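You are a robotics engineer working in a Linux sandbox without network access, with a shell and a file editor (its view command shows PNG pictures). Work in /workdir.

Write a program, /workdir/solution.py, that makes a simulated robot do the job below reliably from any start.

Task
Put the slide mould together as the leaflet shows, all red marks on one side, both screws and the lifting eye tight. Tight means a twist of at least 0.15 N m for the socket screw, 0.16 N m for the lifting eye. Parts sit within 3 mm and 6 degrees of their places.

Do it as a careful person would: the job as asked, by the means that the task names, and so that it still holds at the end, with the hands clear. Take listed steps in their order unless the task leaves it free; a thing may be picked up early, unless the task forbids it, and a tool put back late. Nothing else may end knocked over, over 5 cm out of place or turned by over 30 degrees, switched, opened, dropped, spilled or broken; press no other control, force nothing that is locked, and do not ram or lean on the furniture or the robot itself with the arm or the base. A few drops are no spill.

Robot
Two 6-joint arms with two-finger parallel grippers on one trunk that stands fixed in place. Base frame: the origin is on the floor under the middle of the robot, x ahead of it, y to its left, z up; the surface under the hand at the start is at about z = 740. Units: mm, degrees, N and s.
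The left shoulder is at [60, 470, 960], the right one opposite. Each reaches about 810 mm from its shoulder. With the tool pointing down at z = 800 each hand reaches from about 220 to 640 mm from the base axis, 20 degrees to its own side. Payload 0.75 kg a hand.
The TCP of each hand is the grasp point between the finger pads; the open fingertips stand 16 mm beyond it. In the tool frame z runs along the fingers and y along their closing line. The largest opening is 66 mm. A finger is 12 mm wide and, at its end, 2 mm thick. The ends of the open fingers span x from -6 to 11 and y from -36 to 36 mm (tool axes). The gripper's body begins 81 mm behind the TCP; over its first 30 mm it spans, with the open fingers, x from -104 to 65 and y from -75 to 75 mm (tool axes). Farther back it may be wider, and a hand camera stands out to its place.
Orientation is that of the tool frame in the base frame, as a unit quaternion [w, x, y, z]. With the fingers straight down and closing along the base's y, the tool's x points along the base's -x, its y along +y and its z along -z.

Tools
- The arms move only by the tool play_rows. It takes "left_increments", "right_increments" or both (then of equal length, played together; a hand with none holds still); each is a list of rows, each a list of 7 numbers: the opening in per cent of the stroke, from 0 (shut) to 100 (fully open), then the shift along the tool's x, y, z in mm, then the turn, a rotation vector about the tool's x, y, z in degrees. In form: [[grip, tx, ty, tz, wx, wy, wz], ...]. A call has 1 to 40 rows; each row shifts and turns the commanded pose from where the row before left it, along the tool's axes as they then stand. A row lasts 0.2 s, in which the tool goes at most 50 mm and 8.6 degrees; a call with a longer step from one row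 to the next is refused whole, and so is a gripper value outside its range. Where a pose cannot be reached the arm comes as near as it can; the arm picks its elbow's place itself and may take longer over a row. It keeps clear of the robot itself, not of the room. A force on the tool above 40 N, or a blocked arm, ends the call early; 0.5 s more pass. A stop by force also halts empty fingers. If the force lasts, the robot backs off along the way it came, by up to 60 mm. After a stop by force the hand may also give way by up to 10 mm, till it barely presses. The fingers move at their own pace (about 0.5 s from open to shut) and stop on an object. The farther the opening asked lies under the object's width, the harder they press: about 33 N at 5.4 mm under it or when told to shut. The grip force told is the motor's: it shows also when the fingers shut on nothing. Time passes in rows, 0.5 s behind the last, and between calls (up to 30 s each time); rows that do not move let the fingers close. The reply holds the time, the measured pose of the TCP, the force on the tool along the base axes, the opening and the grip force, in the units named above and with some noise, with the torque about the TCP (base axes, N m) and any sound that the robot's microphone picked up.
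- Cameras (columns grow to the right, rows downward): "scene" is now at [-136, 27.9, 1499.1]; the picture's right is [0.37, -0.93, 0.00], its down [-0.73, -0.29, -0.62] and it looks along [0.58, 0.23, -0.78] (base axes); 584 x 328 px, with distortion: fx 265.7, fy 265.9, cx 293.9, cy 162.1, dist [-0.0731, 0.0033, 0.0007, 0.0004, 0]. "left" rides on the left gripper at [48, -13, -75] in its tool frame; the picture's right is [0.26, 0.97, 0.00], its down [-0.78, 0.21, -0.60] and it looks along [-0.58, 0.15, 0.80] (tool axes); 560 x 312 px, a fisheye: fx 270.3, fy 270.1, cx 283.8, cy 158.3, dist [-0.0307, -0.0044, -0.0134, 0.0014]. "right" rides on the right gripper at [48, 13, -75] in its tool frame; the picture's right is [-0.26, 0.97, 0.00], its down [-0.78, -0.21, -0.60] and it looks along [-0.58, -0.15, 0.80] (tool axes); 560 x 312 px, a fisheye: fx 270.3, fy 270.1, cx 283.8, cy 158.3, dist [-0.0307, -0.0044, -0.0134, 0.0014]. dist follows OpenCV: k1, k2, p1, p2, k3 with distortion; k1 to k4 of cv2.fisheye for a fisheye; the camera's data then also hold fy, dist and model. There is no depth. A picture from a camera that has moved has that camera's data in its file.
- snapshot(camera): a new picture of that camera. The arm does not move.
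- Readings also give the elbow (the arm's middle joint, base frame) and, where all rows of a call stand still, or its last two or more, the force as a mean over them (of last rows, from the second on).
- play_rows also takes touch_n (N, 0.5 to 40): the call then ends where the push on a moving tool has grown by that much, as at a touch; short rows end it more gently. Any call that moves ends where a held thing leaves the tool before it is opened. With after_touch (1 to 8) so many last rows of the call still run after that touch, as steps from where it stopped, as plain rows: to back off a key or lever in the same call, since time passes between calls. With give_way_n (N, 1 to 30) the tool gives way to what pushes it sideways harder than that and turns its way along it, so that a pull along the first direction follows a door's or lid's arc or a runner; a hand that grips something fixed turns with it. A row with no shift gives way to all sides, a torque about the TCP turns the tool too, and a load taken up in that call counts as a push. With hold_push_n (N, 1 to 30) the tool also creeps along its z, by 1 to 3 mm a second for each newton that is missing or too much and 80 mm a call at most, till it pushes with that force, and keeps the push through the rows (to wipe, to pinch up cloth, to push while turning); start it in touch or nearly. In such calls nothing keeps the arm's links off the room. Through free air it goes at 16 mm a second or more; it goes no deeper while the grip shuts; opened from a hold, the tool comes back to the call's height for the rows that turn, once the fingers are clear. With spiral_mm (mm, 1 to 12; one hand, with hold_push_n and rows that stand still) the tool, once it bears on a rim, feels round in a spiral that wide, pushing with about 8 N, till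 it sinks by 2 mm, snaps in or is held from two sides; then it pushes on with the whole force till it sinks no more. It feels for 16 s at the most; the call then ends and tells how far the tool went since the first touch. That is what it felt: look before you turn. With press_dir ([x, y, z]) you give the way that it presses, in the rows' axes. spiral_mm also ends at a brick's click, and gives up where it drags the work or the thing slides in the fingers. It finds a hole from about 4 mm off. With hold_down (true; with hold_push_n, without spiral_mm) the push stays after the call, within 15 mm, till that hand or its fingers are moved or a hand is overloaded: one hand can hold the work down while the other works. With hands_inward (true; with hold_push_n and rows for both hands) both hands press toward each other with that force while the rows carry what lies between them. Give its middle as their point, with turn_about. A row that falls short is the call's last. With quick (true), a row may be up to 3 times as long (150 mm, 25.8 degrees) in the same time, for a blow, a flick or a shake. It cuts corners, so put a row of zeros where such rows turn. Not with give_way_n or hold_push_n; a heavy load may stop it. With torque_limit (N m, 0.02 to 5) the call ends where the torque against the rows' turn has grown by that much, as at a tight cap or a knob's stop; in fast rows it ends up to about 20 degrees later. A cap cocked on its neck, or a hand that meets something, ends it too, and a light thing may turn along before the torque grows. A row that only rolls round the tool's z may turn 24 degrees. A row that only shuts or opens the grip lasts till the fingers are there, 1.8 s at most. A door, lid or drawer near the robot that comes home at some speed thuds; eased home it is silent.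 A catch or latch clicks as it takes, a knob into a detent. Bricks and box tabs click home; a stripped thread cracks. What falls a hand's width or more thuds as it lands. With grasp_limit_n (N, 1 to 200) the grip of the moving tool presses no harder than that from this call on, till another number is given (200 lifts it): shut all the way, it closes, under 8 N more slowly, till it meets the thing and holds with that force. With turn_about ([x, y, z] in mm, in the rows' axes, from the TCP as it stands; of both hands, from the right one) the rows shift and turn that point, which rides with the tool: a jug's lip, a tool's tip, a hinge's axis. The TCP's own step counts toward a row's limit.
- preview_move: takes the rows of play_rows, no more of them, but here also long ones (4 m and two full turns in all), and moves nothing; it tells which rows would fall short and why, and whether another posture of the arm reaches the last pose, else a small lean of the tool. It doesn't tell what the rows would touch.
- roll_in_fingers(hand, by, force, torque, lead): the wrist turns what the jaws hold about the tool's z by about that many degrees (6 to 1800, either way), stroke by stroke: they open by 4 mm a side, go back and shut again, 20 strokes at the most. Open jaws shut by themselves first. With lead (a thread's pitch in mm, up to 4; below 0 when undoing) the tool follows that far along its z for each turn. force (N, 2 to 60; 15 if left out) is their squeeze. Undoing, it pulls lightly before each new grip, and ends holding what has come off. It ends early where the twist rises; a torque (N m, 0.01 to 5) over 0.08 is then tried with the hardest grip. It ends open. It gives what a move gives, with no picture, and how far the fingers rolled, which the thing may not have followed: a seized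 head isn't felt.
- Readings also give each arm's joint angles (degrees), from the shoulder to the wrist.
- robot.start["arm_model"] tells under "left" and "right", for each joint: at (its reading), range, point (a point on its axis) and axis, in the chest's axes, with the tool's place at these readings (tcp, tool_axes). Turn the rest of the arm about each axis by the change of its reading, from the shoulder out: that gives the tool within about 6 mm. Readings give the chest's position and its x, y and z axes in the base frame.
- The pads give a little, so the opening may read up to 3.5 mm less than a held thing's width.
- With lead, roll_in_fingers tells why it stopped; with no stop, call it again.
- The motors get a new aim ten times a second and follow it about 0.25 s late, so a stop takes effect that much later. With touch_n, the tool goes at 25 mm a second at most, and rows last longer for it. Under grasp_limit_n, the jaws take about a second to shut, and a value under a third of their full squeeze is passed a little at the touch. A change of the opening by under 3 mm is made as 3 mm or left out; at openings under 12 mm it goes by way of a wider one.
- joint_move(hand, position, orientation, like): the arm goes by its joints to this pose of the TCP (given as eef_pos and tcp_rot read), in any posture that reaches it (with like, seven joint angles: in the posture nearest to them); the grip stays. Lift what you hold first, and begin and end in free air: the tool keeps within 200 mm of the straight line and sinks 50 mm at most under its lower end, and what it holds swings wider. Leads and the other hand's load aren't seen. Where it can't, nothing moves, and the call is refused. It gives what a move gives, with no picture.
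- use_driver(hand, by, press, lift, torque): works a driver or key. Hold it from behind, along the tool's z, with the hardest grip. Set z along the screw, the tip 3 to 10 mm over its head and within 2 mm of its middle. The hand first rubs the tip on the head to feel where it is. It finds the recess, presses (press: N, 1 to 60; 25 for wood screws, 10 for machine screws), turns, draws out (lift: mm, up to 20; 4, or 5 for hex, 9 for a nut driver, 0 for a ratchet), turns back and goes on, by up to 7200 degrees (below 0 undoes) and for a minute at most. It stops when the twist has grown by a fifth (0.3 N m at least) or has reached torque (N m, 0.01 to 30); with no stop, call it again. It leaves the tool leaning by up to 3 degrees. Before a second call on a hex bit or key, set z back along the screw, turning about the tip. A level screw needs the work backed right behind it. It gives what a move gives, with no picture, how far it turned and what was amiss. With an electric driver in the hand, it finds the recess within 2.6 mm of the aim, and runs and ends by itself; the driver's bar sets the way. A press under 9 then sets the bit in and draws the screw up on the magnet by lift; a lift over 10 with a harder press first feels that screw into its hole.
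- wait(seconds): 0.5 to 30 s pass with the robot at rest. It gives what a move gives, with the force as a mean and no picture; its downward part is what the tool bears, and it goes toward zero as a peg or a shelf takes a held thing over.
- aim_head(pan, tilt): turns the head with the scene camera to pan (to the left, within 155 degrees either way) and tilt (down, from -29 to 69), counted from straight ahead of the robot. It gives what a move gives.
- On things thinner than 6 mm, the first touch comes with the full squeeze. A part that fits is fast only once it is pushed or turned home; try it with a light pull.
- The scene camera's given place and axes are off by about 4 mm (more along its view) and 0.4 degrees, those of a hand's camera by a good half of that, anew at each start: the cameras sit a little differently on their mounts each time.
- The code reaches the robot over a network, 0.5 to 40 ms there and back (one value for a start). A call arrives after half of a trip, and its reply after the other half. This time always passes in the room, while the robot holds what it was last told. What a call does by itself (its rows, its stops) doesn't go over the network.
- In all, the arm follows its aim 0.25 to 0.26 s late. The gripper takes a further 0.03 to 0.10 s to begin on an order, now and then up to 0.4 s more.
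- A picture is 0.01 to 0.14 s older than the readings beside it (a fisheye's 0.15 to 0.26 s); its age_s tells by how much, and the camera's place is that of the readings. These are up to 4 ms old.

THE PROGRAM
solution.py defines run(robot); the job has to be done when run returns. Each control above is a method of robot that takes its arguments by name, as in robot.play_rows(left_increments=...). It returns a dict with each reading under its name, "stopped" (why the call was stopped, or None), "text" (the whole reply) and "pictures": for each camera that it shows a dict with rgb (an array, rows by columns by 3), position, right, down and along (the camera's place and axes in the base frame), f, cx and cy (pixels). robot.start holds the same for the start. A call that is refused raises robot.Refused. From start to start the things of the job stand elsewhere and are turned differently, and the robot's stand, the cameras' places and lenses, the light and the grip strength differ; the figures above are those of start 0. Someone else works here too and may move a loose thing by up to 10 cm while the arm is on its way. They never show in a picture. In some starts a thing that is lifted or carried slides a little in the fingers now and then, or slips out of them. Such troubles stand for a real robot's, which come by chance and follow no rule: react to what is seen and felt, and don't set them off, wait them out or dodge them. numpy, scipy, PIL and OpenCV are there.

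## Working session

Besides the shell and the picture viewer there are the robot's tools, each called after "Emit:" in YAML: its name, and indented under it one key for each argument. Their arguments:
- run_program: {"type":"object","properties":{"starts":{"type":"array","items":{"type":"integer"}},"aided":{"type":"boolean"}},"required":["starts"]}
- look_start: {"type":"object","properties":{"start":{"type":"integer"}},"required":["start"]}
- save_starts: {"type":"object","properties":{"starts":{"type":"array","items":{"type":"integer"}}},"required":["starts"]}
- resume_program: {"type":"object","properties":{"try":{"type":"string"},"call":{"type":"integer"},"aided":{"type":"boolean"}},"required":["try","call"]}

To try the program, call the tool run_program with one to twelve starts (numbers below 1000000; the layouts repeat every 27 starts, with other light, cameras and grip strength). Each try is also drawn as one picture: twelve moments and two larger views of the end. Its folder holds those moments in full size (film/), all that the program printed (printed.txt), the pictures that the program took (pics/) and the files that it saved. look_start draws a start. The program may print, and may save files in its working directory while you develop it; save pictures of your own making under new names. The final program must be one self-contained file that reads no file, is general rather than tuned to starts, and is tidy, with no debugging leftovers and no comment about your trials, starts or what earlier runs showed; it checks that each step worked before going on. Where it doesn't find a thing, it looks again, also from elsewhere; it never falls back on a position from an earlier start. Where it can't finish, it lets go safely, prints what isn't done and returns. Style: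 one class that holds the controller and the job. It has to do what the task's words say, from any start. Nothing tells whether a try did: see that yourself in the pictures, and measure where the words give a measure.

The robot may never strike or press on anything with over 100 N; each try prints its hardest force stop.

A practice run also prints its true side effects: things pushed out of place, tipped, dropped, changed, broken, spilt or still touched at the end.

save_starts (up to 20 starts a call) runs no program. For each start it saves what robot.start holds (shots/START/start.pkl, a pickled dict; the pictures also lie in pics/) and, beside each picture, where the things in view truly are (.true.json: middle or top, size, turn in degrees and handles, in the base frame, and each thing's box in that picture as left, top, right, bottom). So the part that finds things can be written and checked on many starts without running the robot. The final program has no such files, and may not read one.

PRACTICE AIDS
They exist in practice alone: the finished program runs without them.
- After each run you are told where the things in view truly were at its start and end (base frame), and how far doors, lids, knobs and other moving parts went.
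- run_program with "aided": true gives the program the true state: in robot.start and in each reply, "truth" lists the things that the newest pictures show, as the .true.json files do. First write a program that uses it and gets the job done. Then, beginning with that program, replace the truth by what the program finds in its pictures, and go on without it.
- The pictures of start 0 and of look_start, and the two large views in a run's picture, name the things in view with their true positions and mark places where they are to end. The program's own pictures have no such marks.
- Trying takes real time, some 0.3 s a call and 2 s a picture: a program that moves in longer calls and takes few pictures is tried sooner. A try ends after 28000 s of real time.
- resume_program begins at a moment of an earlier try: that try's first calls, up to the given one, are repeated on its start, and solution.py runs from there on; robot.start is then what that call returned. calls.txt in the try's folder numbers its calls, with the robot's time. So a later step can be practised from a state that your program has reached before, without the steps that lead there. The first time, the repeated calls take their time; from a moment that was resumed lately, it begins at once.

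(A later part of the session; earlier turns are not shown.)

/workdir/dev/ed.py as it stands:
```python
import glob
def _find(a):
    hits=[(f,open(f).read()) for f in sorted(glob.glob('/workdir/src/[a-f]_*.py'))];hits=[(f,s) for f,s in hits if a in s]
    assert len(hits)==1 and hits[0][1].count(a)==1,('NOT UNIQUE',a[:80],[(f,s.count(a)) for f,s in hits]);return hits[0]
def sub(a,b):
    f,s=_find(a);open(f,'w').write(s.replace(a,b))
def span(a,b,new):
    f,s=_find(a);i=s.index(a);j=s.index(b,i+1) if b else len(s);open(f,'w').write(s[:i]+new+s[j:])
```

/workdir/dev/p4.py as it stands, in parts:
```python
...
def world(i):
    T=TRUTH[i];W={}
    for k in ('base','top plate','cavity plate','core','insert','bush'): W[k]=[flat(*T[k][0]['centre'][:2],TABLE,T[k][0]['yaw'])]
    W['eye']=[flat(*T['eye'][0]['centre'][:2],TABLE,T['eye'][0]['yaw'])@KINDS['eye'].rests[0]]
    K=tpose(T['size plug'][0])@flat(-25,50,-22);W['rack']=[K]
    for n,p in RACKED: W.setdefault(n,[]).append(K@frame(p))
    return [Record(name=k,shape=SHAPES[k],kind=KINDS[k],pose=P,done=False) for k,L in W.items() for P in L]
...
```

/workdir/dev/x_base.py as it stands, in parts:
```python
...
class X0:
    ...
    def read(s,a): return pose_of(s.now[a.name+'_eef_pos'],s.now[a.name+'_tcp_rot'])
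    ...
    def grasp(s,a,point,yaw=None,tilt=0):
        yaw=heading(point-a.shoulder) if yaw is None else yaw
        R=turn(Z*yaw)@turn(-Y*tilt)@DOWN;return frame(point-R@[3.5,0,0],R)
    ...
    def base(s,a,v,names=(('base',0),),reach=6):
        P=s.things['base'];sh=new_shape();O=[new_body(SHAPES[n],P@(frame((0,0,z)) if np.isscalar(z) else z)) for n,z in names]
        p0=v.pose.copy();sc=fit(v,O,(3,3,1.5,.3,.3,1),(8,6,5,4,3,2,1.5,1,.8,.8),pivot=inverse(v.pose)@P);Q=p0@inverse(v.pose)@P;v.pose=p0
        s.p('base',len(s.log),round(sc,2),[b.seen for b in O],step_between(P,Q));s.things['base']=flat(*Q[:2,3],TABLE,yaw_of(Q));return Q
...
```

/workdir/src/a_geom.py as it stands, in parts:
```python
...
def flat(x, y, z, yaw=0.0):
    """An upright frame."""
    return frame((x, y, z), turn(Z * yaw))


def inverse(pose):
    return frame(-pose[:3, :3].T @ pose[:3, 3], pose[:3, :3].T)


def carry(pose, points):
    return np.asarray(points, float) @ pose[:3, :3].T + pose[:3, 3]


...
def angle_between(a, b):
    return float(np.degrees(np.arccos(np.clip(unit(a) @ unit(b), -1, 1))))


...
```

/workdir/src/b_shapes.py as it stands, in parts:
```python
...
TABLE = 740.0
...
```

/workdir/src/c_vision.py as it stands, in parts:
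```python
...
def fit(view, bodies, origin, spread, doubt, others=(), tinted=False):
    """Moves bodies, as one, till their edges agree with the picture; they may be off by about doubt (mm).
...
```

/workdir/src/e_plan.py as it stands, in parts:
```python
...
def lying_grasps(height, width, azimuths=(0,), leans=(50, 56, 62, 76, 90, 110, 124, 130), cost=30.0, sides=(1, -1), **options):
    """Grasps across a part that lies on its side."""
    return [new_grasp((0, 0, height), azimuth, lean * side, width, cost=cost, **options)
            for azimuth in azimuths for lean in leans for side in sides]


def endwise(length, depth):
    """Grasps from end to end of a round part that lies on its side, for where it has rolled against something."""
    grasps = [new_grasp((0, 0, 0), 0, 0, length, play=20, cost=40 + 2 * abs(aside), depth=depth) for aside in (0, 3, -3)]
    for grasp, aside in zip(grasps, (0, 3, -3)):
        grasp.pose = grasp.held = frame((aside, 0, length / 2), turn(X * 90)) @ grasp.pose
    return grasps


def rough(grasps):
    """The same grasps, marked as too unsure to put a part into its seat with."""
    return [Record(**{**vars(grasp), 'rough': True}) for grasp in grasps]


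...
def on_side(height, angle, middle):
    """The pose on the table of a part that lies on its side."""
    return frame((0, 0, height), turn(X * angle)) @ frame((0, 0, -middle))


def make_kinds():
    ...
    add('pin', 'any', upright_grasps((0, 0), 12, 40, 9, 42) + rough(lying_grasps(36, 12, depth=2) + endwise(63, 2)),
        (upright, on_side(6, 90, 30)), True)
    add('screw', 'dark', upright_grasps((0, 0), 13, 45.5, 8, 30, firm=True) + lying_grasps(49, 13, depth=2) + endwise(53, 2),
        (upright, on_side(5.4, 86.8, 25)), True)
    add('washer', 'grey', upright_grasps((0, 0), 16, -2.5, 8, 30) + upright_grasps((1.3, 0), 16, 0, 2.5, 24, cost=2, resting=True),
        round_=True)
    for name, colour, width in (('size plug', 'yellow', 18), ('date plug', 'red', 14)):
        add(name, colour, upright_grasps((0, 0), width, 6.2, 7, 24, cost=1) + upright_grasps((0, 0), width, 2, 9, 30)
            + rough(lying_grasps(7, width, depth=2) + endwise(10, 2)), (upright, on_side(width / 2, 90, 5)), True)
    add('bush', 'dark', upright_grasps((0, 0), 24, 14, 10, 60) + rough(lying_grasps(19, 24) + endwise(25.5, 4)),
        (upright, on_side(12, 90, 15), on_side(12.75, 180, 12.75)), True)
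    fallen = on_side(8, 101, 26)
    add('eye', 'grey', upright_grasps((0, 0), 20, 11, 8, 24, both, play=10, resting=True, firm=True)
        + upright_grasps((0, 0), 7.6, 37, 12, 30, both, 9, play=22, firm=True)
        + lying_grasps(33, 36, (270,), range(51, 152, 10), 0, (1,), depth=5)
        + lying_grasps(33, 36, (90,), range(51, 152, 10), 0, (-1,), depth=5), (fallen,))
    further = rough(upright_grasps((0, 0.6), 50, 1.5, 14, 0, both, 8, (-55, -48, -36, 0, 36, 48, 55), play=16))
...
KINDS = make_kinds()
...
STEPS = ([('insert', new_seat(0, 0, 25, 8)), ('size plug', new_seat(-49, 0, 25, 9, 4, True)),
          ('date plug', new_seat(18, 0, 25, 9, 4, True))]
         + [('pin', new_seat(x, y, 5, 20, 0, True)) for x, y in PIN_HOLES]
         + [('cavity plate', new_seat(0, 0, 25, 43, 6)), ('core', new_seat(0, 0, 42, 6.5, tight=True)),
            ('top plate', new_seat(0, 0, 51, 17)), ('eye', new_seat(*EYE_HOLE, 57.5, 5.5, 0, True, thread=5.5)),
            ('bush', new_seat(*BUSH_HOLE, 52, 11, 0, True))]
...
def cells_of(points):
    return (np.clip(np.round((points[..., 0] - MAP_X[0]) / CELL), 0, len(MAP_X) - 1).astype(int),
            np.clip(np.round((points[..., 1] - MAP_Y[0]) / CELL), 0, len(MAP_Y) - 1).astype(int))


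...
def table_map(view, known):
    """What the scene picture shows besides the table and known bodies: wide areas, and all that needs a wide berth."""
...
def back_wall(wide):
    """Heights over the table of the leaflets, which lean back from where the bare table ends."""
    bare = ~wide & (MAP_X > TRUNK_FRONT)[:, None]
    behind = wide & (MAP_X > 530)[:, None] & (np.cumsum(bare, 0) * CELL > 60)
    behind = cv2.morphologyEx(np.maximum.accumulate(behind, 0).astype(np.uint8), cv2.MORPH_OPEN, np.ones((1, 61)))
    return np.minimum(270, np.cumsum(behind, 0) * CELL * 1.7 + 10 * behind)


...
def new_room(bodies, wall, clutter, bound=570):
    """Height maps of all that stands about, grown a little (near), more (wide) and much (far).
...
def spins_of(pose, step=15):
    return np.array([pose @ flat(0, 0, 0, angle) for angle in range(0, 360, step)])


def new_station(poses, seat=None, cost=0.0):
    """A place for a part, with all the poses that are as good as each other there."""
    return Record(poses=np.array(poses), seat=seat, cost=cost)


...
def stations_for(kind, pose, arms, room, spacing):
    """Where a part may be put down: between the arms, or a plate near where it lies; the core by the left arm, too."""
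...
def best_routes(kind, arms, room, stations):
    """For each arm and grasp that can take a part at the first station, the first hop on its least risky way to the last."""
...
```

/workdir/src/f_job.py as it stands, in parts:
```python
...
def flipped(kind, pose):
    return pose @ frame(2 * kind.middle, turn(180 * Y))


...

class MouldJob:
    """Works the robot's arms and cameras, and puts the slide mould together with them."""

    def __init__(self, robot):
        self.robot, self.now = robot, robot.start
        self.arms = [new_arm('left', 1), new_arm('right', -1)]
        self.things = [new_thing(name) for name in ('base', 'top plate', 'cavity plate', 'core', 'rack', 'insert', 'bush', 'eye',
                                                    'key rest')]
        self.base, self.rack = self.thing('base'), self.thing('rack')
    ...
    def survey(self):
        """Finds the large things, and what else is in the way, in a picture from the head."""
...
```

```bash
cd /workdir; sed -n 1050,1564p src/f_job.py
```

```text
            offers = [raised(offer, height) for height in (0, 25, 50, 75) for offer in offers + [shifted(above, -110 * ahead)]]
            offers = [offer for offer in offers if solve(arm, within_reach(arm, offer))[0][1] < lowest
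                      or strain(arm, np.array([offer, above]), arm.load).max() < LIFTABLE - 0.2]
        before, sights = self.base.pose, [self.base] + self.riders(self.base)
        if part.name in ('washer', 'screw'):
            offers = [shifted(offer, -back * ahead) for offer in offers[:2] for back in (11, 25, 40)] + offers
            sights = [new_body(SHAPES['screw hole'], self.base.pose @ frame((*place[:2, 3], 65)))]
        view = self.look_at([arm], lambda arm: offers, sights)
        self.check_grip(arm)
        self.weigh_up(view, arm)
        close = self.keep_up_with(view, arm, self.base)
        goal = self.base.pose @ place
        if not close or np.linalg.norm((self.base.pose - before)[:2, 3]) > 15:
            if not np.isfinite(grasp_costs(arm, self.room(), goal[None], arm.grasp, seat, True)[0]):
                raise RuntimeError('the base has been moved')
            self.travel(arm, raised(goal @ inverse(arm.hold), seat.entry + 30))
            view = self.look(arm)
            self.track(view, self.base, widely=False)
            goal = self.base.pose @ place
        if part.name in ('washer', 'screw'):
            return self.centred(view, goal, TABLE + (63 if part.name == 'washer' else 63.8))
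        if np.linalg.norm((self.tool(arm) @ arm.hold - goal)[:2, 3]) > 12:
            self.line(arm, raised(goal @ inverse(arm.hold), seat.entry + 30), 12)
            self.line(arm, raised(goal @ inverse(arm.hold), seat.entry + 14), 8)
            self.weigh_up(self.look(arm), arm)
        return goal

    def centred(self, view, goal, level):
        """A pose over a screw hole, moved to where a picture shows the dark opening that plate and washer leave."""
        rim = frame((*goal[:2, 3], level))
        found = fit(view, [new_body(SHAPES['screw hole'], rim)], rim, (1.5, 1.5, 0, 0, 0, 0), 1.5)
        self.log('  centred', found.score, found.seen, (found.pose - rim)[:2, 3])  #D
        self.note_hole(view, found)  #D
        return shifted(goal, (found.pose - rim)[:3, 3]) if found.score > 0.4 and found.seen[0] >= 9 else goal

    def close_in(self, arm, tool, within):
        """Comes down to a pose in free air, and again with a corrected aim till it is within so many mm sideways.

        Every joint takes a run-up, so that its friction acts the same way each time."""
        end, top = joint_path(arm, [tool, raised(tool, 9)])
        way = np.where(end < top, -1, 1) * np.maximum(np.abs(end - top), RUN_UP)
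        self.line(arm, pose_at(arm, end - way), 8)
        end, light = end - arm.zeros, not arm.load or strain(arm, tool, arm.load) < LIFTABLE - 0.3
        aim = end - lag_at(arm, end, way)
        for again in range(4 if light else 1):
            if light:
                self.steer(arm, end - way - lag_at(arm, end, -way))
            self.steer(arm, aim)
            self.log('  closing in', (self.tool(arm) - tool)[:3, 3])  #D
            if np.linalg.norm((self.tool(arm) - tool)[:3, 3] * (1, 1, 0.3)) < within + 0.1 * again:
                break
            aim = aim + (end - self.joints(arm)).clip(-1, 1) * (0.7 if again else 1)

    def bear_down(self, arm, tool):
        """Goes down to a pose at which a heavy part rests, so that the arm no longer carries it."""
        load, arm.load = arm.load, None
        try:
            self.line(arm, raised(tool, -2.5), 3, free=False)
        finally:
            arm.load = load if arm.part else None

    def rock_in(self, arm, goal, tool):
        """Lowers the core, and shifts it about till both of its tabs drop into their notches. Tells whether they did."""
        self.bear_down(arm, tool)
        for shift in ROCKING:
            gap = (self.tool(arm) - tool)[2, 3]
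            self.log('  lowered to', 0, (self.tool(arm) - tool)[:3, 3], self.reading(arm, 'ft_force'))  #D
            if gap < 2.2:
                break
            aside = shifted(tool, goal[:3, :3] @ shift)
            self.sync(arm)
            self.line(arm, raised(aside, gap + 1), 2.5, free=False)
            self.bear_down(arm, aside)
        return (self.tool(arm) - tool)[2, 3] < 2.2

    def lower(self, arm, seat, goal, astray, searching):
        """Lowers the held part into its seat; tells whether it got there.

        A screw first catches its washer if that lies astray. searching: it feels for the way at the rim."""
        part, tool, last = arm.part, goal @ inverse(arm.hold), max(seat.short, arm.grasp.short)
        if solve(arm, tool)[1] < 1:
            raise RuntimeError(f'the {part.name} cannot be put in as it now hangs')
        if not seat.entry:
            self.close_in(arm, raised(tool, last + 0.8), 0.4)
            self.grip(arm, arm.grasp.width + 0.8)
            return True
        dragging = np.linalg.norm(astray) > 1.7
        self.close_in(arm, shifted(tool, astray * (0.85 if dragging else 0.4) + (seat.entry + 3) * Z), 1.0 if part.kind.large else 0.5)
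        self.log('  over seat', step_between(goal, self.tool(arm) @ arm.hold))  #D
        arm.bumped, lag = True, self.joints(arm) - arm.aim
        if part.name == 'core':
            return self.rock_in(arm, goal, tool)
        if dragging:
            self.sink(arm, tool[2, 3] + seat.entry - 3.5, lag)
            self.log('  caught', astray, (self.tool(arm) - tool)[:3, 3])  #D
            self.line(arm, shifted(tool, -0.6 * unit(astray) + (seat.entry - 3) * Z), 2, free=False)
            self.log('  dragged', (self.tool(arm) - tool)[:3, 3])  #D
            lag = None
        plug = part.name.endswith('plug')
        for depth in [*np.arange(seat.entry - 7, last + 2, -10), last]:
            at_rim = (self.tool(arm) - tool)[2, 3] > seat.entry - 2
            if not depth and part.kind.large:
                self.bear_down(arm, tool)
            elif lag is None:
                self.line(arm, raised(tool, depth or -2.5), 3, free=False)
            else:
                self.sink(arm, tool[2, 3] + min(depth or -2, seat.entry - 6) - 2.5 * plug, lag)
            self.log('  lowered to', depth, (self.tool(arm) - tool)[:3, 3], self.reading(arm, 'ft_force'))  #D
            limit = min(depth + min(3.5, 0.4 * seat.entry), seat.entry - 2.2) - plug
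            if (self.tool(arm) - tool)[2, 3] > limit and (searching or not at_rim):
                self.seek(arm, 8)
                lag = None
            gap = (self.tool(arm) - tool)[:3, 3]
            self.log('  then', gap)  #D
            if gap[2] > limit or np.hypot(*gap[:2]) > 6:
                return part.name.endswith('plate') and gap[2] < seat.entry - 9
            if gap[2] < last + 1:
                break
            tool = shifted(tool, gap * (1, 1, 0))
        return part.name != 'eye' or self.stands(arm, goal)

    def stands(self, arm, goal):
        """Looks whether the held part is upright in its hole, and has not just given way in the fingers."""
        self.weigh_up(self.look(arm), arm)
        pose = self.tool(arm) @ arm.hold
        gap = (pose - goal)[:3, 3]
        self.log('  stands', gap, angle_between(pose[:3, 2], Z))  #D
        return angle_between(pose[:3, 2], Z) < 7 and np.hypot(*gap[:2]) < 5 and gap[2] < 3

    def washers_under(self, seat):
        return [thing for thing in self.things
                if thing.name == 'washer' and thing.goal and seat.thread and (thing.goal.place == seat.place)[:2].all()]

    def straying(self, washer, look):
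        """How far a washer lies from its hole. A screw's tip can draw it back from nearby."""
        seen = not look or self.inspect(washer)
        astray = (washer.pose - self.base.pose @ washer.goal.place)[:3, 3] * (1, 1, 0)
        if not seen or np.linalg.norm(astray) > 9:
            washer.done = False
            raise RuntimeError('the washer has been pushed aside')
        return astray

    def put_in(self, arm, seat, pose):
        """Puts the held part into a seat on the base. The eye gets its first turn there, so that it stands."""
        part, place = arm.part, seat.place @ flat(0, 0, 0, yaw_of(inverse(self.base.pose) @ pose) * seat.spins)
        part.homes.append(Record(on=self.base, place=place, seat=seat))
        for count, peck in enumerate([None] * 3 if part.kind.large else PECKS + [None] * 2):
            astray = sum((self.straying(washer, count > 0) for washer in self.washers_under(seat)), np.zeros(3))
            if seat.spins and solve(arm, self.base.pose @ place @ inverse(arm.hold))[1] < 6:
                places = spins_of(place)
                tools = self.base.pose @ places @ inverse(arm.hold)
                place = places[tool_costs(arm, self.room(), tools, arm.grasp.snug, lift_from(seat), seat.tight).argmin()]
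            goal = self.line_up(arm, seat, place)
            aside = turn(Z * heading(self.tool(arm)[:3, 0])) @ (*(peck or (0, 0)), 0)
            if self.lower(arm, seat, shifted(goal, aside), astray, searching=peck is None):
                break
            self.rise(arm, max(15, seat.entry + 18 - (self.tool(arm) @ arm.hold - goal)[2, 3]))
        else:
            raise RuntimeError(f'the {part.name} does not go in')
        if seat.thread and part.name == 'eye':
            start = self.tool(arm)
            foot = (goal[:3, 3] + carry(start, arm.hold[:3, 3])) / 2
            self.glide(arm, first_stroke(arm, self.room(), raised(start, -2), foot), free=False)
            part.turned = -turn_of(self.tool(arm) @ inverse(start))[2] % 360
            self.log('  first stroke', part.turned, (self.tool(arm) @ arm.hold - goal)[:3, 3])  #D
            goal = goal @ flat(0, 0, 0, -part.turned)
        part.felt = True
        self.let_go(arm, goal, seat)

    # ------------------------------------------------------------ tightening, pressing and checking

    def feel_along(self, arm, path, strokes):
        """Turns what the fingers hold step by step, till it stays behind and so forces them apart.

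        Gives how far it did that (far below zero if they slid off it), and the least opening."""
        least = self.reading(arm, 'opening')
        for aim in self.ahead_of_lag(arm, path)[0]:
            self.steer(arm, aim)
            opening = self.reading(arm, 'opening')
            least = max(min(least, opening), strokes.narrowest)
            self.note_feel(arm)  #D
            if not -5 < opening - least < strokes.forced or arm.aim is not aim:
                break
        return opening - least, least

    def tighten(self, part):
        """Turns a screw or the eye, which stands in its thread, stroke by stroke. Tells whether it got tight.

        It is tight when its flats force the jaws apart, which takes well over the twist that is asked for."""
        seat, room, eye = part.seat, self.room(part), part.name == 'eye'
        foot = carry(self.base.pose, seat.place[:3, 3])
        plans = [plan for plan in (strokes_at(arm, room, foot, eye) for arm in self.arms) if plan]
        if not plans:
            raise RuntimeError(f'there is no room to turn the {part.name}')
        strokes = min(plans, key=lambda plan: plan.cost)
        arm, facing, shift, sag = strokes.arm, heading(part.pose[:3, 1]), np.zeros(3), 0.0
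        self.log('STROKES', arm.name, strokes.cost, strokes.lean, len(strokes.poses))  #D

        def next_stroke():
            poses = [shifted(pose, shift + Z * max(0, strokes.fall - part.turned / 360 * PITCH)) for pose in strokes.poses]
            askew = [abs((heading(pose[:3, 1]) - facing + 90) % 180 - 90) * eye for pose in poses[:max(1, len(poses) - 2)]]
            return poses[next((index for index, angle in enumerate(askew) if angle < 5.5), int(np.argmin(askew))):]

        def drawn_from(pose):
            """How far the shut fingers are from a pose, along their closing line and in height."""
            error, across = (self.tool(arm) - pose)[:3, 3], unit(pose[:3, 1] * (1, 1, 0))
            return (error @ across * across + error * Z).clip(-3, 3)

        arm.opening = strokes.opening + 6
        self.travel(arm, raised(next_stroke()[0], 40))
        if not self.track(self.look(arm), self.base, widely=False):
            self.keep_up_with(self.look(arm), arm, self.base)
            raise RuntimeError('the base has been moved')
        shift = (carry(self.base.pose, seat.place[:3, 3]) - foot) * (1, 1, 0)
        self.line(arm, next_stroke()[0], 6, free=False)
        full, stop, proofs, misses = 360 * seat.thread / PITCH, None, 0, 0
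        for _ in range(int(2 * full / (10 * len(strokes.poses))) + 8):
            poses = next_stroke()
            aims = [raised(pose, -sag) for pose in poses]
            self.grip(arm, strokes.opening)
            self.glide(arm, way_back(arm, self.tool(arm), aims), free=False)
            width = self.grip(arm, 0)
            start, errors, forced = self.joints(arm), [drawn_from(poses[0])], 0.0
            if not -4 < width - strokes.width < 4:
                misses, shift = misses + 1, shift - Z
                if misses > 3 or eye:
                    raise RuntimeError(f'the fingers lost the {part.name} while turning it')
            elif stop and eye or part.turned > strokes.loose * full:
                forced, least = self.feel_along(arm, joint_path(arm, aims[1:]), strokes)
                if forced <= -5:
                    shift[2] = max(-2, shift[2] - 0.6)
                elif not eye and least > 11.3 and part.turned > full + 300:
                    shift[2] = min(2, shift[2] + 0.6)
            else:
                stop = self.glide(arm, joint_path(arm, aims[1:]), free=False, **({'torque_limit': 0.3} if eye else {}))
            angle = sweep_of(arm, start, self.joints(arm))
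            part.turned += angle
            facing = heading(self.tool(arm)[:3, 1]) + 3.5 * max(0, self.reading(arm, 'opening') - width) * eye
            part.place = seat.place @ flat(0, 0, -min(seat.thread, part.turned / 360 * PITCH), facing - 90 - yaw_of(self.base.pose))
            self.settle(self.base, self.base.pose)
            error = np.mean(errors + [drawn_from(poses[-1])] * (angle > 10 * len(poses) - 15), 0)
            shift, sag = shift + 0.7 * error * (1, 1, 0), np.clip(sag + 0.6 * error[2], -4, 4)
            self.note_stroke(arm, part, part.turned, angle, width, stop, poses, forced, error, shift, sag)  #D
            proofs += forced >= strokes.forced
            if proofs == strokes.proofs:
                break
        self.grip(arm, strokes.opening)
        self.rise(arm, 45)
        return proofs == strokes.proofs

    def poise(self, part, points, height, shift=(0, 0, 0)):
        """Brings the tips of the shut fingers over the best of some points of a part, the earlier the better.

        The part may stand that much higher, and be shifted. Gives the arm, and its pose with the tips just at the point."""
        tools = np.array([pose @ new_grasp((0, 0, 0), 0, lean, 0, 0, depth=0).pose
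                          for point in points for lean in (0, -15, 15, -30, 30) for pose in spins_of(frame(point))])
        room, offers = self.room(part), []
        for arm in self.arms:
            turns = np.array([np.linalg.norm(step_between(self.tool(arm), tool)[3:]) for tool in tools])
            costs = np.max([tool_costs(arm, room, frame(step + 2 * Z) @ tools, finger_points(0), 30) for step in (0, shift)], 0)
            costs += turns / 60 + 8 * (1 + tools[:, 2, 2]) + 2 * arm.parked + np.arange(len(tools)) // 120
            offers.append((costs.min(), arm, tools[costs.argmin()]))
        cost, arm, tool = min(offers, key=lambda offer: offer[0])
        if not np.isfinite(cost):
            return None, None
        arm.opening = 0
        self.travel(arm, raised(tool, height + 25))
        self.line(arm, raised(tool, height + 10), 5)
        return arm, tool

    def ease_off(self, arm):
        """Lifts the tips of the shut fingers off what they press on."""
        tool = self.tool(arm)
        self.line(arm, raised(tool, 10), 4, free=False)
        self.line(arm, raised(tool, 45), 10)
        arm.opening = 40

    def press(self, part):
        """Pushes a part down into its seat. Gives how far over that it is felt to be then."""
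        home = self.base.pose @ part.seat.place
        height = (part.pose - home)[2, 3]
        arm, tool = self.poise(part, [carry(home, part.kind.crown)], max(0, height))
        if arm:
            self.line(arm, raised(tool, -12), 3, free=False)
            self.log('  pressed', (self.tool(arm) - tool)[:3, 3], self.reading(arm, 'ft_force'))  #D
            height = (self.tool(arm) - tool)[2, 3]
            self.ease_off(arm)
        return height

    def slide(self, part, shift, height=0):
        """Draws a part along under the fingertips; it may stand that much higher than noted. Tells whether there was room."""
        middle = middle_of(part)
        points = np.vstack([middle, carry(part.pose, part.kind.marks[0][0][2][:30])])
        points[:, 2] = heights_of([part], self.wall)[cells_of(points)]
        points[0, 2] = max(points[0, 2], middle[2])
        points = sorted(points[points[:, 2] > TABLE], key=lambda point: np.linalg.norm((point - middle)[:2]))
        arm, tool = self.poise(part, points, height, shift)
        if arm:
            self.close_in(arm, raised(tool, height + 4), 1)
            start, lag = self.tool(arm), self.joints(arm) - arm.aim
            aims = joint_path(arm, straight(arm, start, shifted(start, shift + 2.5 * unit(shift)), 4)) - arm.zeros - lag
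            self.play(arm, [arm.aim] * int(10 + height / 2) + list(aims), 2, hold_push_n=6 + 12 * part.kind.mass, press_dir=self.down(arm))
            self.log('  slid', shift, (self.tool(arm) - tool)[:3, 3], self.reading(arm, 'ft_force'))  #D
            self.adopt(part, Record(on=part.on, pose=shifted(part.pose, (self.tool(arm) - tool)[:3, 3] * (1, 1, 0))))
            self.ease_off(arm)
        return bool(arm)

    def drag(self, part, height=0):
        """Draws a part that cannot be gripped or made out where it lies toward open table. It then has to be found anew."""
        room, rim, middle = self.room(part), carry(part.pose, part.kind.rim), middle_of(part)

        def remoteness(shift):
            barred = np.mean([room.near[cells_of(rim + share * shift)] > rim[:, 2] + 2 for share in (0.3, 0.65, 1)])
            return 300 * barred + np.linalg.norm(middle + shift - TABLE_MIDDLE) / 3 - min(40, room.free[cells_of(rim + shift)].mean())

        try:
            shifts = sorted((turn(Z * angle) @ X * length for angle in range(0, 360, 15) for length in (30, 55)), key=remoteness)
            any(self.slide(part, shift, height) for shift in shifts[:8])
        finally:
            self.uproot(part)
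            part.homes = []

    def finish(self, part):
        """Sees to it that a part in its seat is home there and tight; else it is stuck, and has to be put in anew."""
        def height():
            if not self.inspect(part):
                self.uproot(part)
                raise RuntimeError(f'the {part.name} is not in its place')
            ends = part.kind.points if part.kind.large else [(0, 0, 0)]
            return (carry(part.place, ends) - carry(seat.place, ends))[:, 2].max() - 0.7 * part.kind.large

        seat, felt, part.felt = part.seat, part.felt, False
        gap = 0.0 if felt and seat.thread else height()
        for _ in range(3 if part.name == 'washer' else 0):
            astray = (part.pose - self.base.pose @ seat.place)[:3, 3]
            if 3.5 < np.linalg.norm(astray) < 30 and abs(astray[2]) < 3 and self.slide(part, -astray * (1, 1, 0)):
                gap = height()
        off = step_between(seat.place, part.place)
        if seat.thread:
            tight = gap < 4 and self.tighten(part)
            gap = 0.0 if tight and part.turned / 360 * PITCH > 0.8 * seat.thread else height() + seat.thread
            part.done = tight and gap < 2
            part.stuck = gap > 2 and (part.turned < 360 or not tight)
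        else:
            askew = np.hypot(*off[:2]) > 4.5 if part.name == 'washer' else abs(off[1]) + 1.54 * abs(off[5]) > 2.3
            if part.name in ('washer', 'core') and askew:
                gap = np.inf
            elif part.name != 'washer' and (gap > 2 or part.name.endswith('plug')):
                pressed, seen = self.press(part), height()
                gap = pressed if part.name.endswith('plug') else min(pressed, seen)
            part.done = gap < 2.5 or part.name == 'washer' and not askew
            part.stuck = not part.done
        if part.done and part.name != 'washer':
            part.place = seat.place @ flat(0, 0, -seat.thread, yaw_of(part.place) * seat.spins)
            self.settle(self.base, self.base.pose)
        self.note_done(part, gap)  #D

    # ------------------------------------------------------------ the whole job

    def hop(self, part):
        """Takes a part one hop toward its goal; tells whether it is seen to be home there."""
        seat, route = part.goal, next((arm.route for arm in self.arms if arm.part is part), None)
        if not route:
            for thing in [self.base] + [home.on for home in part.homes] + [part.on, part]:
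                if thing and thing.pose is None:
                    self.find(thing)
            if part.seat is not seat or part.stuck:
                if part.kind.mass > 0.5:
                    self.survey()
                if len(part.tried) in (5, 10) and part.on is None and not part.kind.large:
                    part.tried.append(None)
                    self.drag(part)
                    return False
                route = self.plan(part, seat)
                for washer in self.washers_under(seat) if route.seat and part.seat is not seat else []:
                    washer.done = False
                    self.persist(self.hop, washer)
                if not self.take(part, route):
                    return False
        if route and route.seat:
            self.put_in(route.arm, route.seat, route.end)
        elif route:
            self.set_down(route.arm, route.end)
        if part.seat is seat:
            self.finish(part)
        return part.done

    def put_aside(self, arm):
        """Puts the held part on the table, where there is room and strength for that."""
        kind, room = arm.part.kind, self.room()
        if headroom(room.near, self.tool(arm) @ arm.hold, kind.points) < 15:
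            self.rise(arm, 20)
        tool, out = self.tool(arm), distance_from(arm.root[:3, 3])
        least = out(tool[None, :3, 3])[0] - 30 if strain(arm, tool, arm.load) > LIFTABLE + 0.3 else 0
        stations = table_stations(kind, room, kind.rests, [distance_from(tool[:3, 3])])
        if carry(arm.route.start, kind.points)[:, 2].min() < TABLE + 2 and kind.large:
            stations.append(new_station([arm.route.start], cost=4))
        offers = [(cost + station.cost, pose) for station in stations if out(station.poses[:1, :3, 3])[0] > least
                  for cost, pose in zip(grasp_costs(arm, room, station.poses, arm.grasp, None, True), station.poses)]
        cost, pose = min(offers, key=lambda offer: offer[0], default=(np.inf, None))
        if np.isfinite(cost):
            self.set_down(arm, pose)

    def recover(self):
        """After a mishap, empties the hands if that can be done well, and lifts them clear."""
        for arm in self.arms:
            if arm.part:
                arm.load = load_of(arm.part.kind, arm.hold)
                self.check_grip(arm)
                self.put_aside(arm)
            elif not arm.parked and clearance(arm, self.room(), self.tool(arm)[None], bulk(arm))[0] < 45:
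                self.grip(arm, max(arm.opening, min(STROKE, self.reading(arm, 'opening') + 6)))
                self.rise(arm, 50)

    def persist(self, step, *details):
        """Repeats a step, with a recovery after each mishap, till it tells that it is done."""
        trouble = None
        for _ in range(TRIES):
            try:
                if trouble:
                    self.recover()
                trouble = None
                if step(*details):
                    return
            except Exception as error:
                trouble = error
                self.log('TROUBLE', trouble)  #D
        raise RuntimeError(trouble or 'a part could not be put in its place')

    def assemble(self, name, seat):
        """Brings the nearest part of that name into its seat, by as many hops and tries as it takes."""
        def remoteness(part):
            return min(np.linalg.norm((part.pose - arm.root)[:2, 3]) for arm in self.arms) if part.pose is not None else 999

        part = min((thing for thing in self.things if thing.name == name and not thing.done), key=remoteness)
        part.goal = seat
        if part.pose is not None:
            self.persist(self.memorise)
        self.persist(self.hop, part)

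    def fetch_early(self, part):
        """Moves a part to a free place if it lies on another, or if the grown mould would bar the way to it.

        Tells whether all is well."""
        if part.pose is None and part.last is None:
            return True
        if part.pose is None:
            self.find(part)
        kind, left = part.kind, self.arms[0].root[:3, 3]
        top = new_body(SHAPES['top plate'], self.base.pose @ dict(STEPS)['top plate'].place)
        rooms = self.room(part), self.room(part, [top])
        places = table_stations(kind, rooms[1], kind.rests[:1], [distance_from(left, least=430)])
        places = [pose for place in places if place.cost < 2 for pose in place.poses]
        if not places:
            return True
        stations = [new_station(spins_of(part.pose) if kind.round else [part.pose]), new_station(places)]
        now, later = (min(best_routes(kind, self.arms, room, stations), key=lambda route: route.cost, default=None)
                      for room in rooms)
        if not now or later and later.cost < now.cost + 12 and not part.on:
            return True
        self.note_route(part, now)  #D
        if self.take(part, now):
            self.set_down(now.arm, now.end)
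        return False

    def get_ready(self):
        self.call('aim_head', pan=5, tilt=55)
        self.survey()
        self.calibrate_arms()
        self.survey()
        leftmost = max(carry(thing.pose, thing.kind.points)[:, 1].max() for thing in self.standing())
        self.area = (*TABLE_AREA[:3], leftmost - 20)
        key = self.guesses(self.scene, self.thing('key rest'), (TABLE_AREA[0], 420, *self.area[2:]), 5)[0]
        if key.score > 0.55 and key.colour > 0.28:
            self.settle(self.thing('key rest'), key.pose)
        found = [self.locate(thing) for thing in self.things[:8] if thing.pose is None]
        self.chart()
        if all(found):
            self.offside |= cv2.dilate(self.clutter.astype(np.uint8), disc(8)) > 0
        self.ready, self.before = True, Record(view=self.scene, poses=[thing.pose for thing in self.things])
        self.note_world()  #D
        for name in ('bush', 'eye'):
            self.persist(self.fetch_early, self.thing(name))

    def leave_off(self):
        """Lets go of whatever is held, and takes both hands clear."""
        for attempt in range(4):
            try:
                for arm in self.arms:
                    if arm.part and attempt:
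                        self.lay_down(arm)
                self.recover()
                if not any(arm.part for arm in self.arms):
                    for arm in self.arms:
                        self.park(arm)
                    return
            except Exception as trouble:
                print(f'While taking the hands clear: {trouble}.')

    def run(self):
        steps = list(STEPS)
        try:
            self.get_ready()
            while steps:
                self.assemble(*steps[0])
                steps.pop(0)
            print('The mould is put together.')
        except Exception as trouble:
            self.log('TROUBLE', trouble)  #D
            print(f'Stopped: {trouble}. Not done: {", ".join(name for name, _ in steps)}.')
        self.leave_off()


def run(robot):
    MouldJob(robot).run()
```

```bash
cd /workdir; cat dev/p4.py; cat dev/views.py | head -80; sed -n 764,800p src/f_job.py
```

```text
import os
exec(open('dev/lib.py').read())
arms=[new_arm('left',1),new_arm('right',-1)]
def world(i):
    T=TRUTH[i];W={}
    for k in ('base','top plate','cavity plate','core','insert','bush'): W[k]=[flat(*T[k][0]['centre'][:2],TABLE,T[k][0]['yaw'])]
    W['eye']=[flat(*T['eye'][0]['centre'][:2],TABLE,T['eye'][0]['yaw'])@KINDS['eye'].rests[0]]
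    K=tpose(T['size plug'][0])@flat(-25,50,-22);W['rack']=[K]
    for n,p in RACKED: W.setdefault(n,[]).append(K@frame(p))
    return [Record(name=k,shape=SHAPES[k],kind=KINDS[k],pose=P,done=False) for k,L in W.items() for P in L]
maps=[]
for i in map(int,sys.argv[1:] or range(27)):
    W=world(i);v,H=survey(i);B=[b for b in W if b.name in('base','top plate','cavity plate','core')];f=fit(v,B,v.pose,(6,6,8,.5,.5,.5),12);v.pose=v.pose@inverse(f.pose)@v.pose
    bound=max(carry(b.pose,b.kind.points)[:,1].max() for b in B)-90
    if 'key rest' in TRUTH[i]: W.append(Record(name='key rest',shape=SHAPES['key rest'],kind=KINDS['key rest'],pose=flat(*TRUTH[i]['key rest'][0]['centre'][:2],TABLE,TRUTH[i]['key rest'][0]['yaw']),done=False))
    wide,strange=table_map(v,W);wall=back_wall(wide);base=W[0];s='%2d '%i;t=time.time()
    for name,seat in STEPS:
        part=next(b for b in W if b.name==name and not b.done);kind=KINDS[name];s+=' |'+name[:2];on=None
        if os.environ.get('ONLY') and name[:2] not in os.environ['ONLY'].split(): part.pose=base.pose@seat.place;part.done=True;s=s[:-4];continue
        for hop in range(6):
            room=new_room([b for b in W if b is not part],wall,strange,bound)
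            if not maps or maps[-1][0]!=i: maps.append((i,room))
            goal=base.pose@seat.place
            R=[]
            for sp in (30,10):
                st=[new_station(spins_of(part.pose,sp//2) if kind.round else [part.pose],on)]+stations_for(kind,part.pose,arms,room,sp)
                if name=='eye': st+=[new_station([P],EYE_STAND) for P in spins_of(base.pose@EYE_STAND.place)]
                st.append(new_station(spins_of(goal,sp//2) if seat.spins else [goal],seat))
                R+=[r for r in best_routes(kind,arms,room,st) if (r.grasp.short>0)==(name=='washer' and hop==0)]
                if any(r.cost<45 for r in R): break
                s+=' *'
            r=min(R,key=lambda r:r.cost,default=None)
            if r and os.environ.get('V'): s+=str(r.end[:2,3].round())
            if r is None: s+=' NONE';part.pose=goal;break
            s+=' %s%d'%(r.arm.name[0].upper(),angle_between((r.start@r.grasp.pose)[:3,2],-Z))+('(%d)'%r.cost if hop==0 else '');part.pose=r.end;on=r.seat
            if kind.mass>.5:
                a=r.arm;a.part,a.grasp,a.hold=part,r.grasp,inverse(r.grasp.held);a.load=load_of(kind,a.hold);T=r.start@r.grasp.pose;sh=best_slide(a,room,T);s+='[%.1f'%strain(a,T,a.load)+('>%.1f]'%strain(a,shifted(T,sh),a.load) if sh.any() else ']')+('w' if r.grasp.opening==66 and name=='cavity plate' else '')
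            if r.seat is seat: break
        part.done=True
    print(s,'%ds'%(time.time()-t),flush=True)
# offline replay of a logged hand view: job,v=replay(run,call)
exec(open('/workdir/dev/lib.py').read())
exec(compile(open('src/f_job.py').read(),'f_job.py','exec'))
_L={}
class _R: start={}
for _n in re.findall(r'self\.(note_\w+|log|record)\(',open('src/f_job.py').read()) if (re:=__import__('re')) else []: setattr(MouldJob,_n,lambda *a:None)
def logged(run):
    if run not in _L: _L[run]=pickle.load(open(f'runs/{run}/log.pkl','rb'))
    return _L[run]
def picture(run,call):
    F=sorted((f for f in glob.glob(f'runs/{run}/pics/*.png') if '/000_' not in f),key=lambda f:int(f.split('/')[-1].split('_')[0]))
    return F[sum(c[0]=='snapshot' for c in logged(run)['calls'][:call])-1]
def replay(run,call):
    V=next(v for v in logged(run)['views'] if v['call']==call)
    f=picture(run,call)
    v=new_view(dict(V['data'],rgb=cv2.imread(f)[...,::-1]))
    s=MouldJob(_R());s.calibrated=True;s.wall=np.zeros((len(MAP_X),len(MAP_Y)));s.offside=s.clutter=s.wall>1
    for t,(n,pose,on,place) in zip(s.things,V['things']): t.pose,t.on,t.place=pose,on and s.thing(on),place
    arm=s.arms[V['arm']=='right'];arm.view,arm.mount,arm.hold=v,V['mount'],V['hold']
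    arm.part=V['part'] and next(t for t in s.things if t.name==V['part'] and t.pose is None)
    s.V=V;s.arm=arm
    return s,aimed(arm,V['tool'],V['opening'])
import json
def scene_at(run,call,later=0):
    f=picture(run,call);d=json.load(open(f[:-3]+'json'));d=d.get('camera',d)
    v=new_view(dict(d,rgb=cv2.imread(f)[...,::-1]))
    V=next(x for x in logged(run)['views'] if x['call']>=call+later);s,_=replay(run,V['call'])
    B=[b for t in s.things[:5] if t.pose is not None and t.on is None for b in [t]+s.riders(t) if b.pose is not None]
    f=fit(v,B,v.pose,(6,6,8,.5,.5,.5),12);v.pose=v.pose@inverse(f.pose)@v.pose;s.scene=v;s.chart()
    return s,v
def show(G,t,n=4): return ' '.join('(%d,%d,%d %d e%d c%d)'%(*middle_of(t,g.pose),yaw_of(g.pose),g.score*100,g.colour*100) for g in G[:n])
        What looks most like the part, in whatever pose, is added to the hunches."""
        kind, found = part.kind, []
        for rolls in ((0, 80, -80), (-70, 70, 130, -130, 20)):
            point = middle_of(part, pose)
            try:
                view = self.look_over(self.arms, new_body(part.shape, pose), point, 250 if kind.large else 190, rolls)
            except RuntimeError:
                break
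            guesses = self.guesses(view, part, square(point, 20 if found else 35), 4)
            hunches += sorted(guesses, key=lambda guess: -guess.score - guess.colour)[:1]
            likely = [guess for guess in guesses
                      if guess.score > kind.sure + (-0.08 if found else 0.03) and credible(kind, guess, kind.plain)]
            if not likely or found and np.linalg.norm(middle_of(part, likely[0].pose) - point) > 12:
                return False
            found.append((likely[0].score - angle_between(view.pose[:3, 3] - point, Z) / 150, likely[0]))
            pose = likely[0].pose
        if found:
            self.adopt(part, max(found, key=lambda pair: pair[0])[1])
        return bool(found)

    def locate(self, part):
        """Looks for a part where the head sees something new, where it last was, and else all over the table.

        Tells whether it is found. If it shows only in no known pose, it is dragged to where it may lie flat."""
        tried, hunches, rolls = [], [], np.roll((0, 80, -80), part.searches)

        def follow(view, area, most):
            for guess in self.guesses(view, part, area, 10):
                point = middle_of(part, guess.pose)
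                near = min(np.linalg.norm((point - arm.root[:3, 3])[:2]) for arm in self.arms) < 770
                inside = point[1] < self.area[3] and (point[0] > TRUNK_FRONT + 18 or guess.score > 0.65) or part.kind.large
                fresh = all(np.linalg.norm(point - other) > 25 or guess.score > score + 0.15 for other, score in tried)
                likely = guess.score > max(0.55 - guess.colour, 0.28 * (view.fisheye or bool(guess.on)))
                if most and near and inside and fresh and likely and credible(part.kind, guess, part.kind.plain / 2):
                    tried.append((point, guess.score))
                    most -= 1
                    if part.kind.large and part.last is not None and guess.score > 0.78:
```

```bash
cd /workdir; cat > dev/p5.py <<'EOF'
# planner check for odd start poses: python3 dev/p5.py name mode layouts
import os
src=open('dev/p4.py').read();exec(src[:src.index('maps=[]')])
exec(open('src/f_job.py').read().split('class MouldJob')[0])
name,mode=sys.argv[1].replace('_',' '),sys.argv[2]
rng=np.random.default_rng(1)
for i in map(int,sys.argv[3:]):
    W=world(i);v,H=survey(i);B=[b for b in W if b.name in('base','top plate','cavity plate','core')];f=fit(v,B,v.pose,(6,6,8,.5,.5,.5),12);v.pose=v.pose@inverse(f.pose)@v.pose
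    bound=max(carry(b.pose,b.kind.points)[:,1].max() for b in B)-90
    wide,strange=table_map(v,W);wall=back_wall(wide);base=W[0]
    seat=dict(STEPS)[name];part=next(b for b in W if b.name==name);kind=KINDS[name]
    room=new_room([b for b in W if b is not part],wall,strange,bound)
    for rep in range(2):
        while True:
            p=np.array([rng.uniform(230,520),rng.uniform(-200,300),TABLE])
            if room.free[cells_of(p)]>40: break
        pose=flat(*p,rng.uniform(0,360))
        part.pose=flipped(kind,pose) if mode=='inv' else pose@kind.rests[1]
        s='%2d %s'%(i,p[:2].round());t=time.time();on=None
        for hop in range(6):
            goal=base.pose@seat.place;R=[]
            for sp in (30,10):
                st=[new_station(spins_of(part.pose,sp//2) if kind.round else [part.pose],on)]+stations_for(kind,part.pose,arms,room,sp)
                st.append(new_station(spins_of(goal,sp//2) if seat.spins else [goal],seat))
                R+=best_routes(kind,arms,room,st)
                if any(r.cost<45 for r in R): break
                s+=' *'
            r=min(R,key=lambda r:r.cost,default=None)
            if r is None: s+=' NONE';break
            s+=' %s%d>%d'%(r.arm.name[0].upper(),angle_between((r.start@r.grasp.pose)[:3,2],-Z),angle_between((r.end@r.grasp.pose)[:3,2],-Z))+'(%d)'%r.cost+'z%.1f'%r.end[2,2];part.pose=r.end;on=r.seat
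            if r.seat is seat: break
        print(s,'%ds'%(time.time()-t),flush=True)
EOF
(timeout 500 python3 dev/p5.py size_plug inv 0 5 > /tmp/a.txt 2>&1 &  timeout 500 python3 dev/p5.py pin inv 0 5 > /tmp/b.txt 2>&1; wait); cat /tmp/a.txt /tmp/b.txt
```

```text
 0 [320.  12.] * * NONE 6s
 0 [311.  43.] * * NONE 6s
 5 [ 285. -159.] * * NONE 5s
 5 [329.  72.] * * NONE 5s
 0 [320.  12.] * * R56>34(67)z0.0 L54>36(26)z1.0 6s
 0 [311.  43.] * * R50>40(67)z0.0 L54>36(26)z1.0 6s
 5 [ 285. -159.] * * L56>34(69)z0.0 L48>42(29)z1.0 4s
 5 [329.  72.] * * L56>34(69)z0.0 L48>42(29)z1.0 4s
```

```bash
cd /workdir; python3 - <<'EOF'
exec(open('/workdir/dev/ed.py').read())
sub("""            + rough(lying_grasps(7, width, depth=2) + endwise(10, 2)), (upright, on_side(width / 2, 90, 5)), True)""",
"""            + rough(lying_grasps(7, width, depth=2) + lying_grasps(3, width, leans=(124, 130, 136), depth=2) + endwise(10, 2)),
            (upright, on_side(width / 2, 90, 5)), True)""")
EOF
(timeout 500 python3 dev/p5.py size_plug inv 0 5 > /tmp/a.txt 2>&1 &  timeout 500 python3 dev/p5.py date_plug side 0 5 > /tmp/b.txt 2>&1; wait); cat /tmp/a.txt /tmp/b.txt
```

```text
 0 [320.  12.] * * R50>40(68)z0.0 L60>30(28)z1.0 8s
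 0 [311.  43.] * * R50>40(69)z0.0 L60>30(28)z1.0 9s
 5 [ 285. -159.] * * R44>46(72)z0.0 L60>30(30)z1.0 7s
 5 [329.  72.] * * R50>40(73)z0.0 L60>30(29)z1.0 7s
 0 [320.  12.] * * L10>0(71)z0.0 L60>30(33)z1.0 8s
 0 [311.  43.] R60>30(40)z1.0 0s
 5 [ 285. -159.] * * R20>14(70)z0.0 L60>30(32)z1.0 7s
 5 [329.  72.] * * L35>56(51)z1.0 L12>12(8)z1.0 6s
```

```bash
cd /workdir; (timeout 420 python3 dev/mock.py 3 "MAXTROUBLE=6" "DROP=500" "DROPONLY=('size plug','date plug','pin')" "STOPAFTER='pin'" > /tmp/mock_a.txt 2>&1 &) ; sleep 2; cat dev/ex.sh; grep -n "TROUBLE\|SKIP\|NOTHOME\|INJECT\|BAD" runs/050_start136/out.txt | tail -40 | cut -c1-170
```

```text
#!/bin/bash
# ex.sh run lo hi [pattern] [width]
awk -v a=$2 -v b=$3 '$1>=a && $1<=b' /workdir/runs/$1/out.txt | grep -E "${4:-.}" | sed -E 's/ +/ /g; s/\[ /[/g; s/\. /.0 /g' | cut -c1-${5:-170}
78:113 INJECTED size plug [316.  24. 821.]
79:114 TROUBLE the size plug slipped out of the fingers
113:173 INJECTED date plug [ 510. -159.  808.]
114:174 TROUBLE the date plug slipped out of the fingers
218:354 INJECTED pin [380.  81. 825.]
219:355 TROUBLE the pin slipped out of the fingers
397:654 INJECTED eye [313.  94. 803.]
398:655 TROUBLE the eye slipped out of the fingers
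475:834 INJECTED bush [399. 212. 849.]
476:835 TROUBLE the bush slipped out of the fingers
526:926 INJECTED washer [504. 238. 824.]
527:927 TROUBLE the washer slipped out of the fingers
554:978 TROUBLE the fingers did not close on the washer as they should
561:995 TROUBLE the fingers did not close on the washer as they should
569:1013 TROUBLE the fingers did not close on the washer as they should
580:1036 TROUBLE the fingers did not close on the washer as they should
600:1083 INJECTED offset [-11.19   4.71   0.  ]
622:1133 NOTHOME washer inf dT [4.7 2.2] yaw 0 tilt 180 foot 63(63) [-0.93  1.64]
652:1183 INJECTED offset [13.05 -3.5   0.  ]
685:1254 INJECTED screw [544. -46. 821.]
686:1255 TROUBLE the screw slipped out of the fingers
773:1452 INJECTED screw [535.   1. 768.]
774:1453 TROUBLE the screw slipped out of the fingers
808:1513 TROUBLE the fingers did not get down to the screw
910:1647 TROUBLE the screw slipped out of the fingers
928:1681 TROUBLE the fingers lost the screw while turning it
935:1691 TROUBLE the screw is not in its place
```

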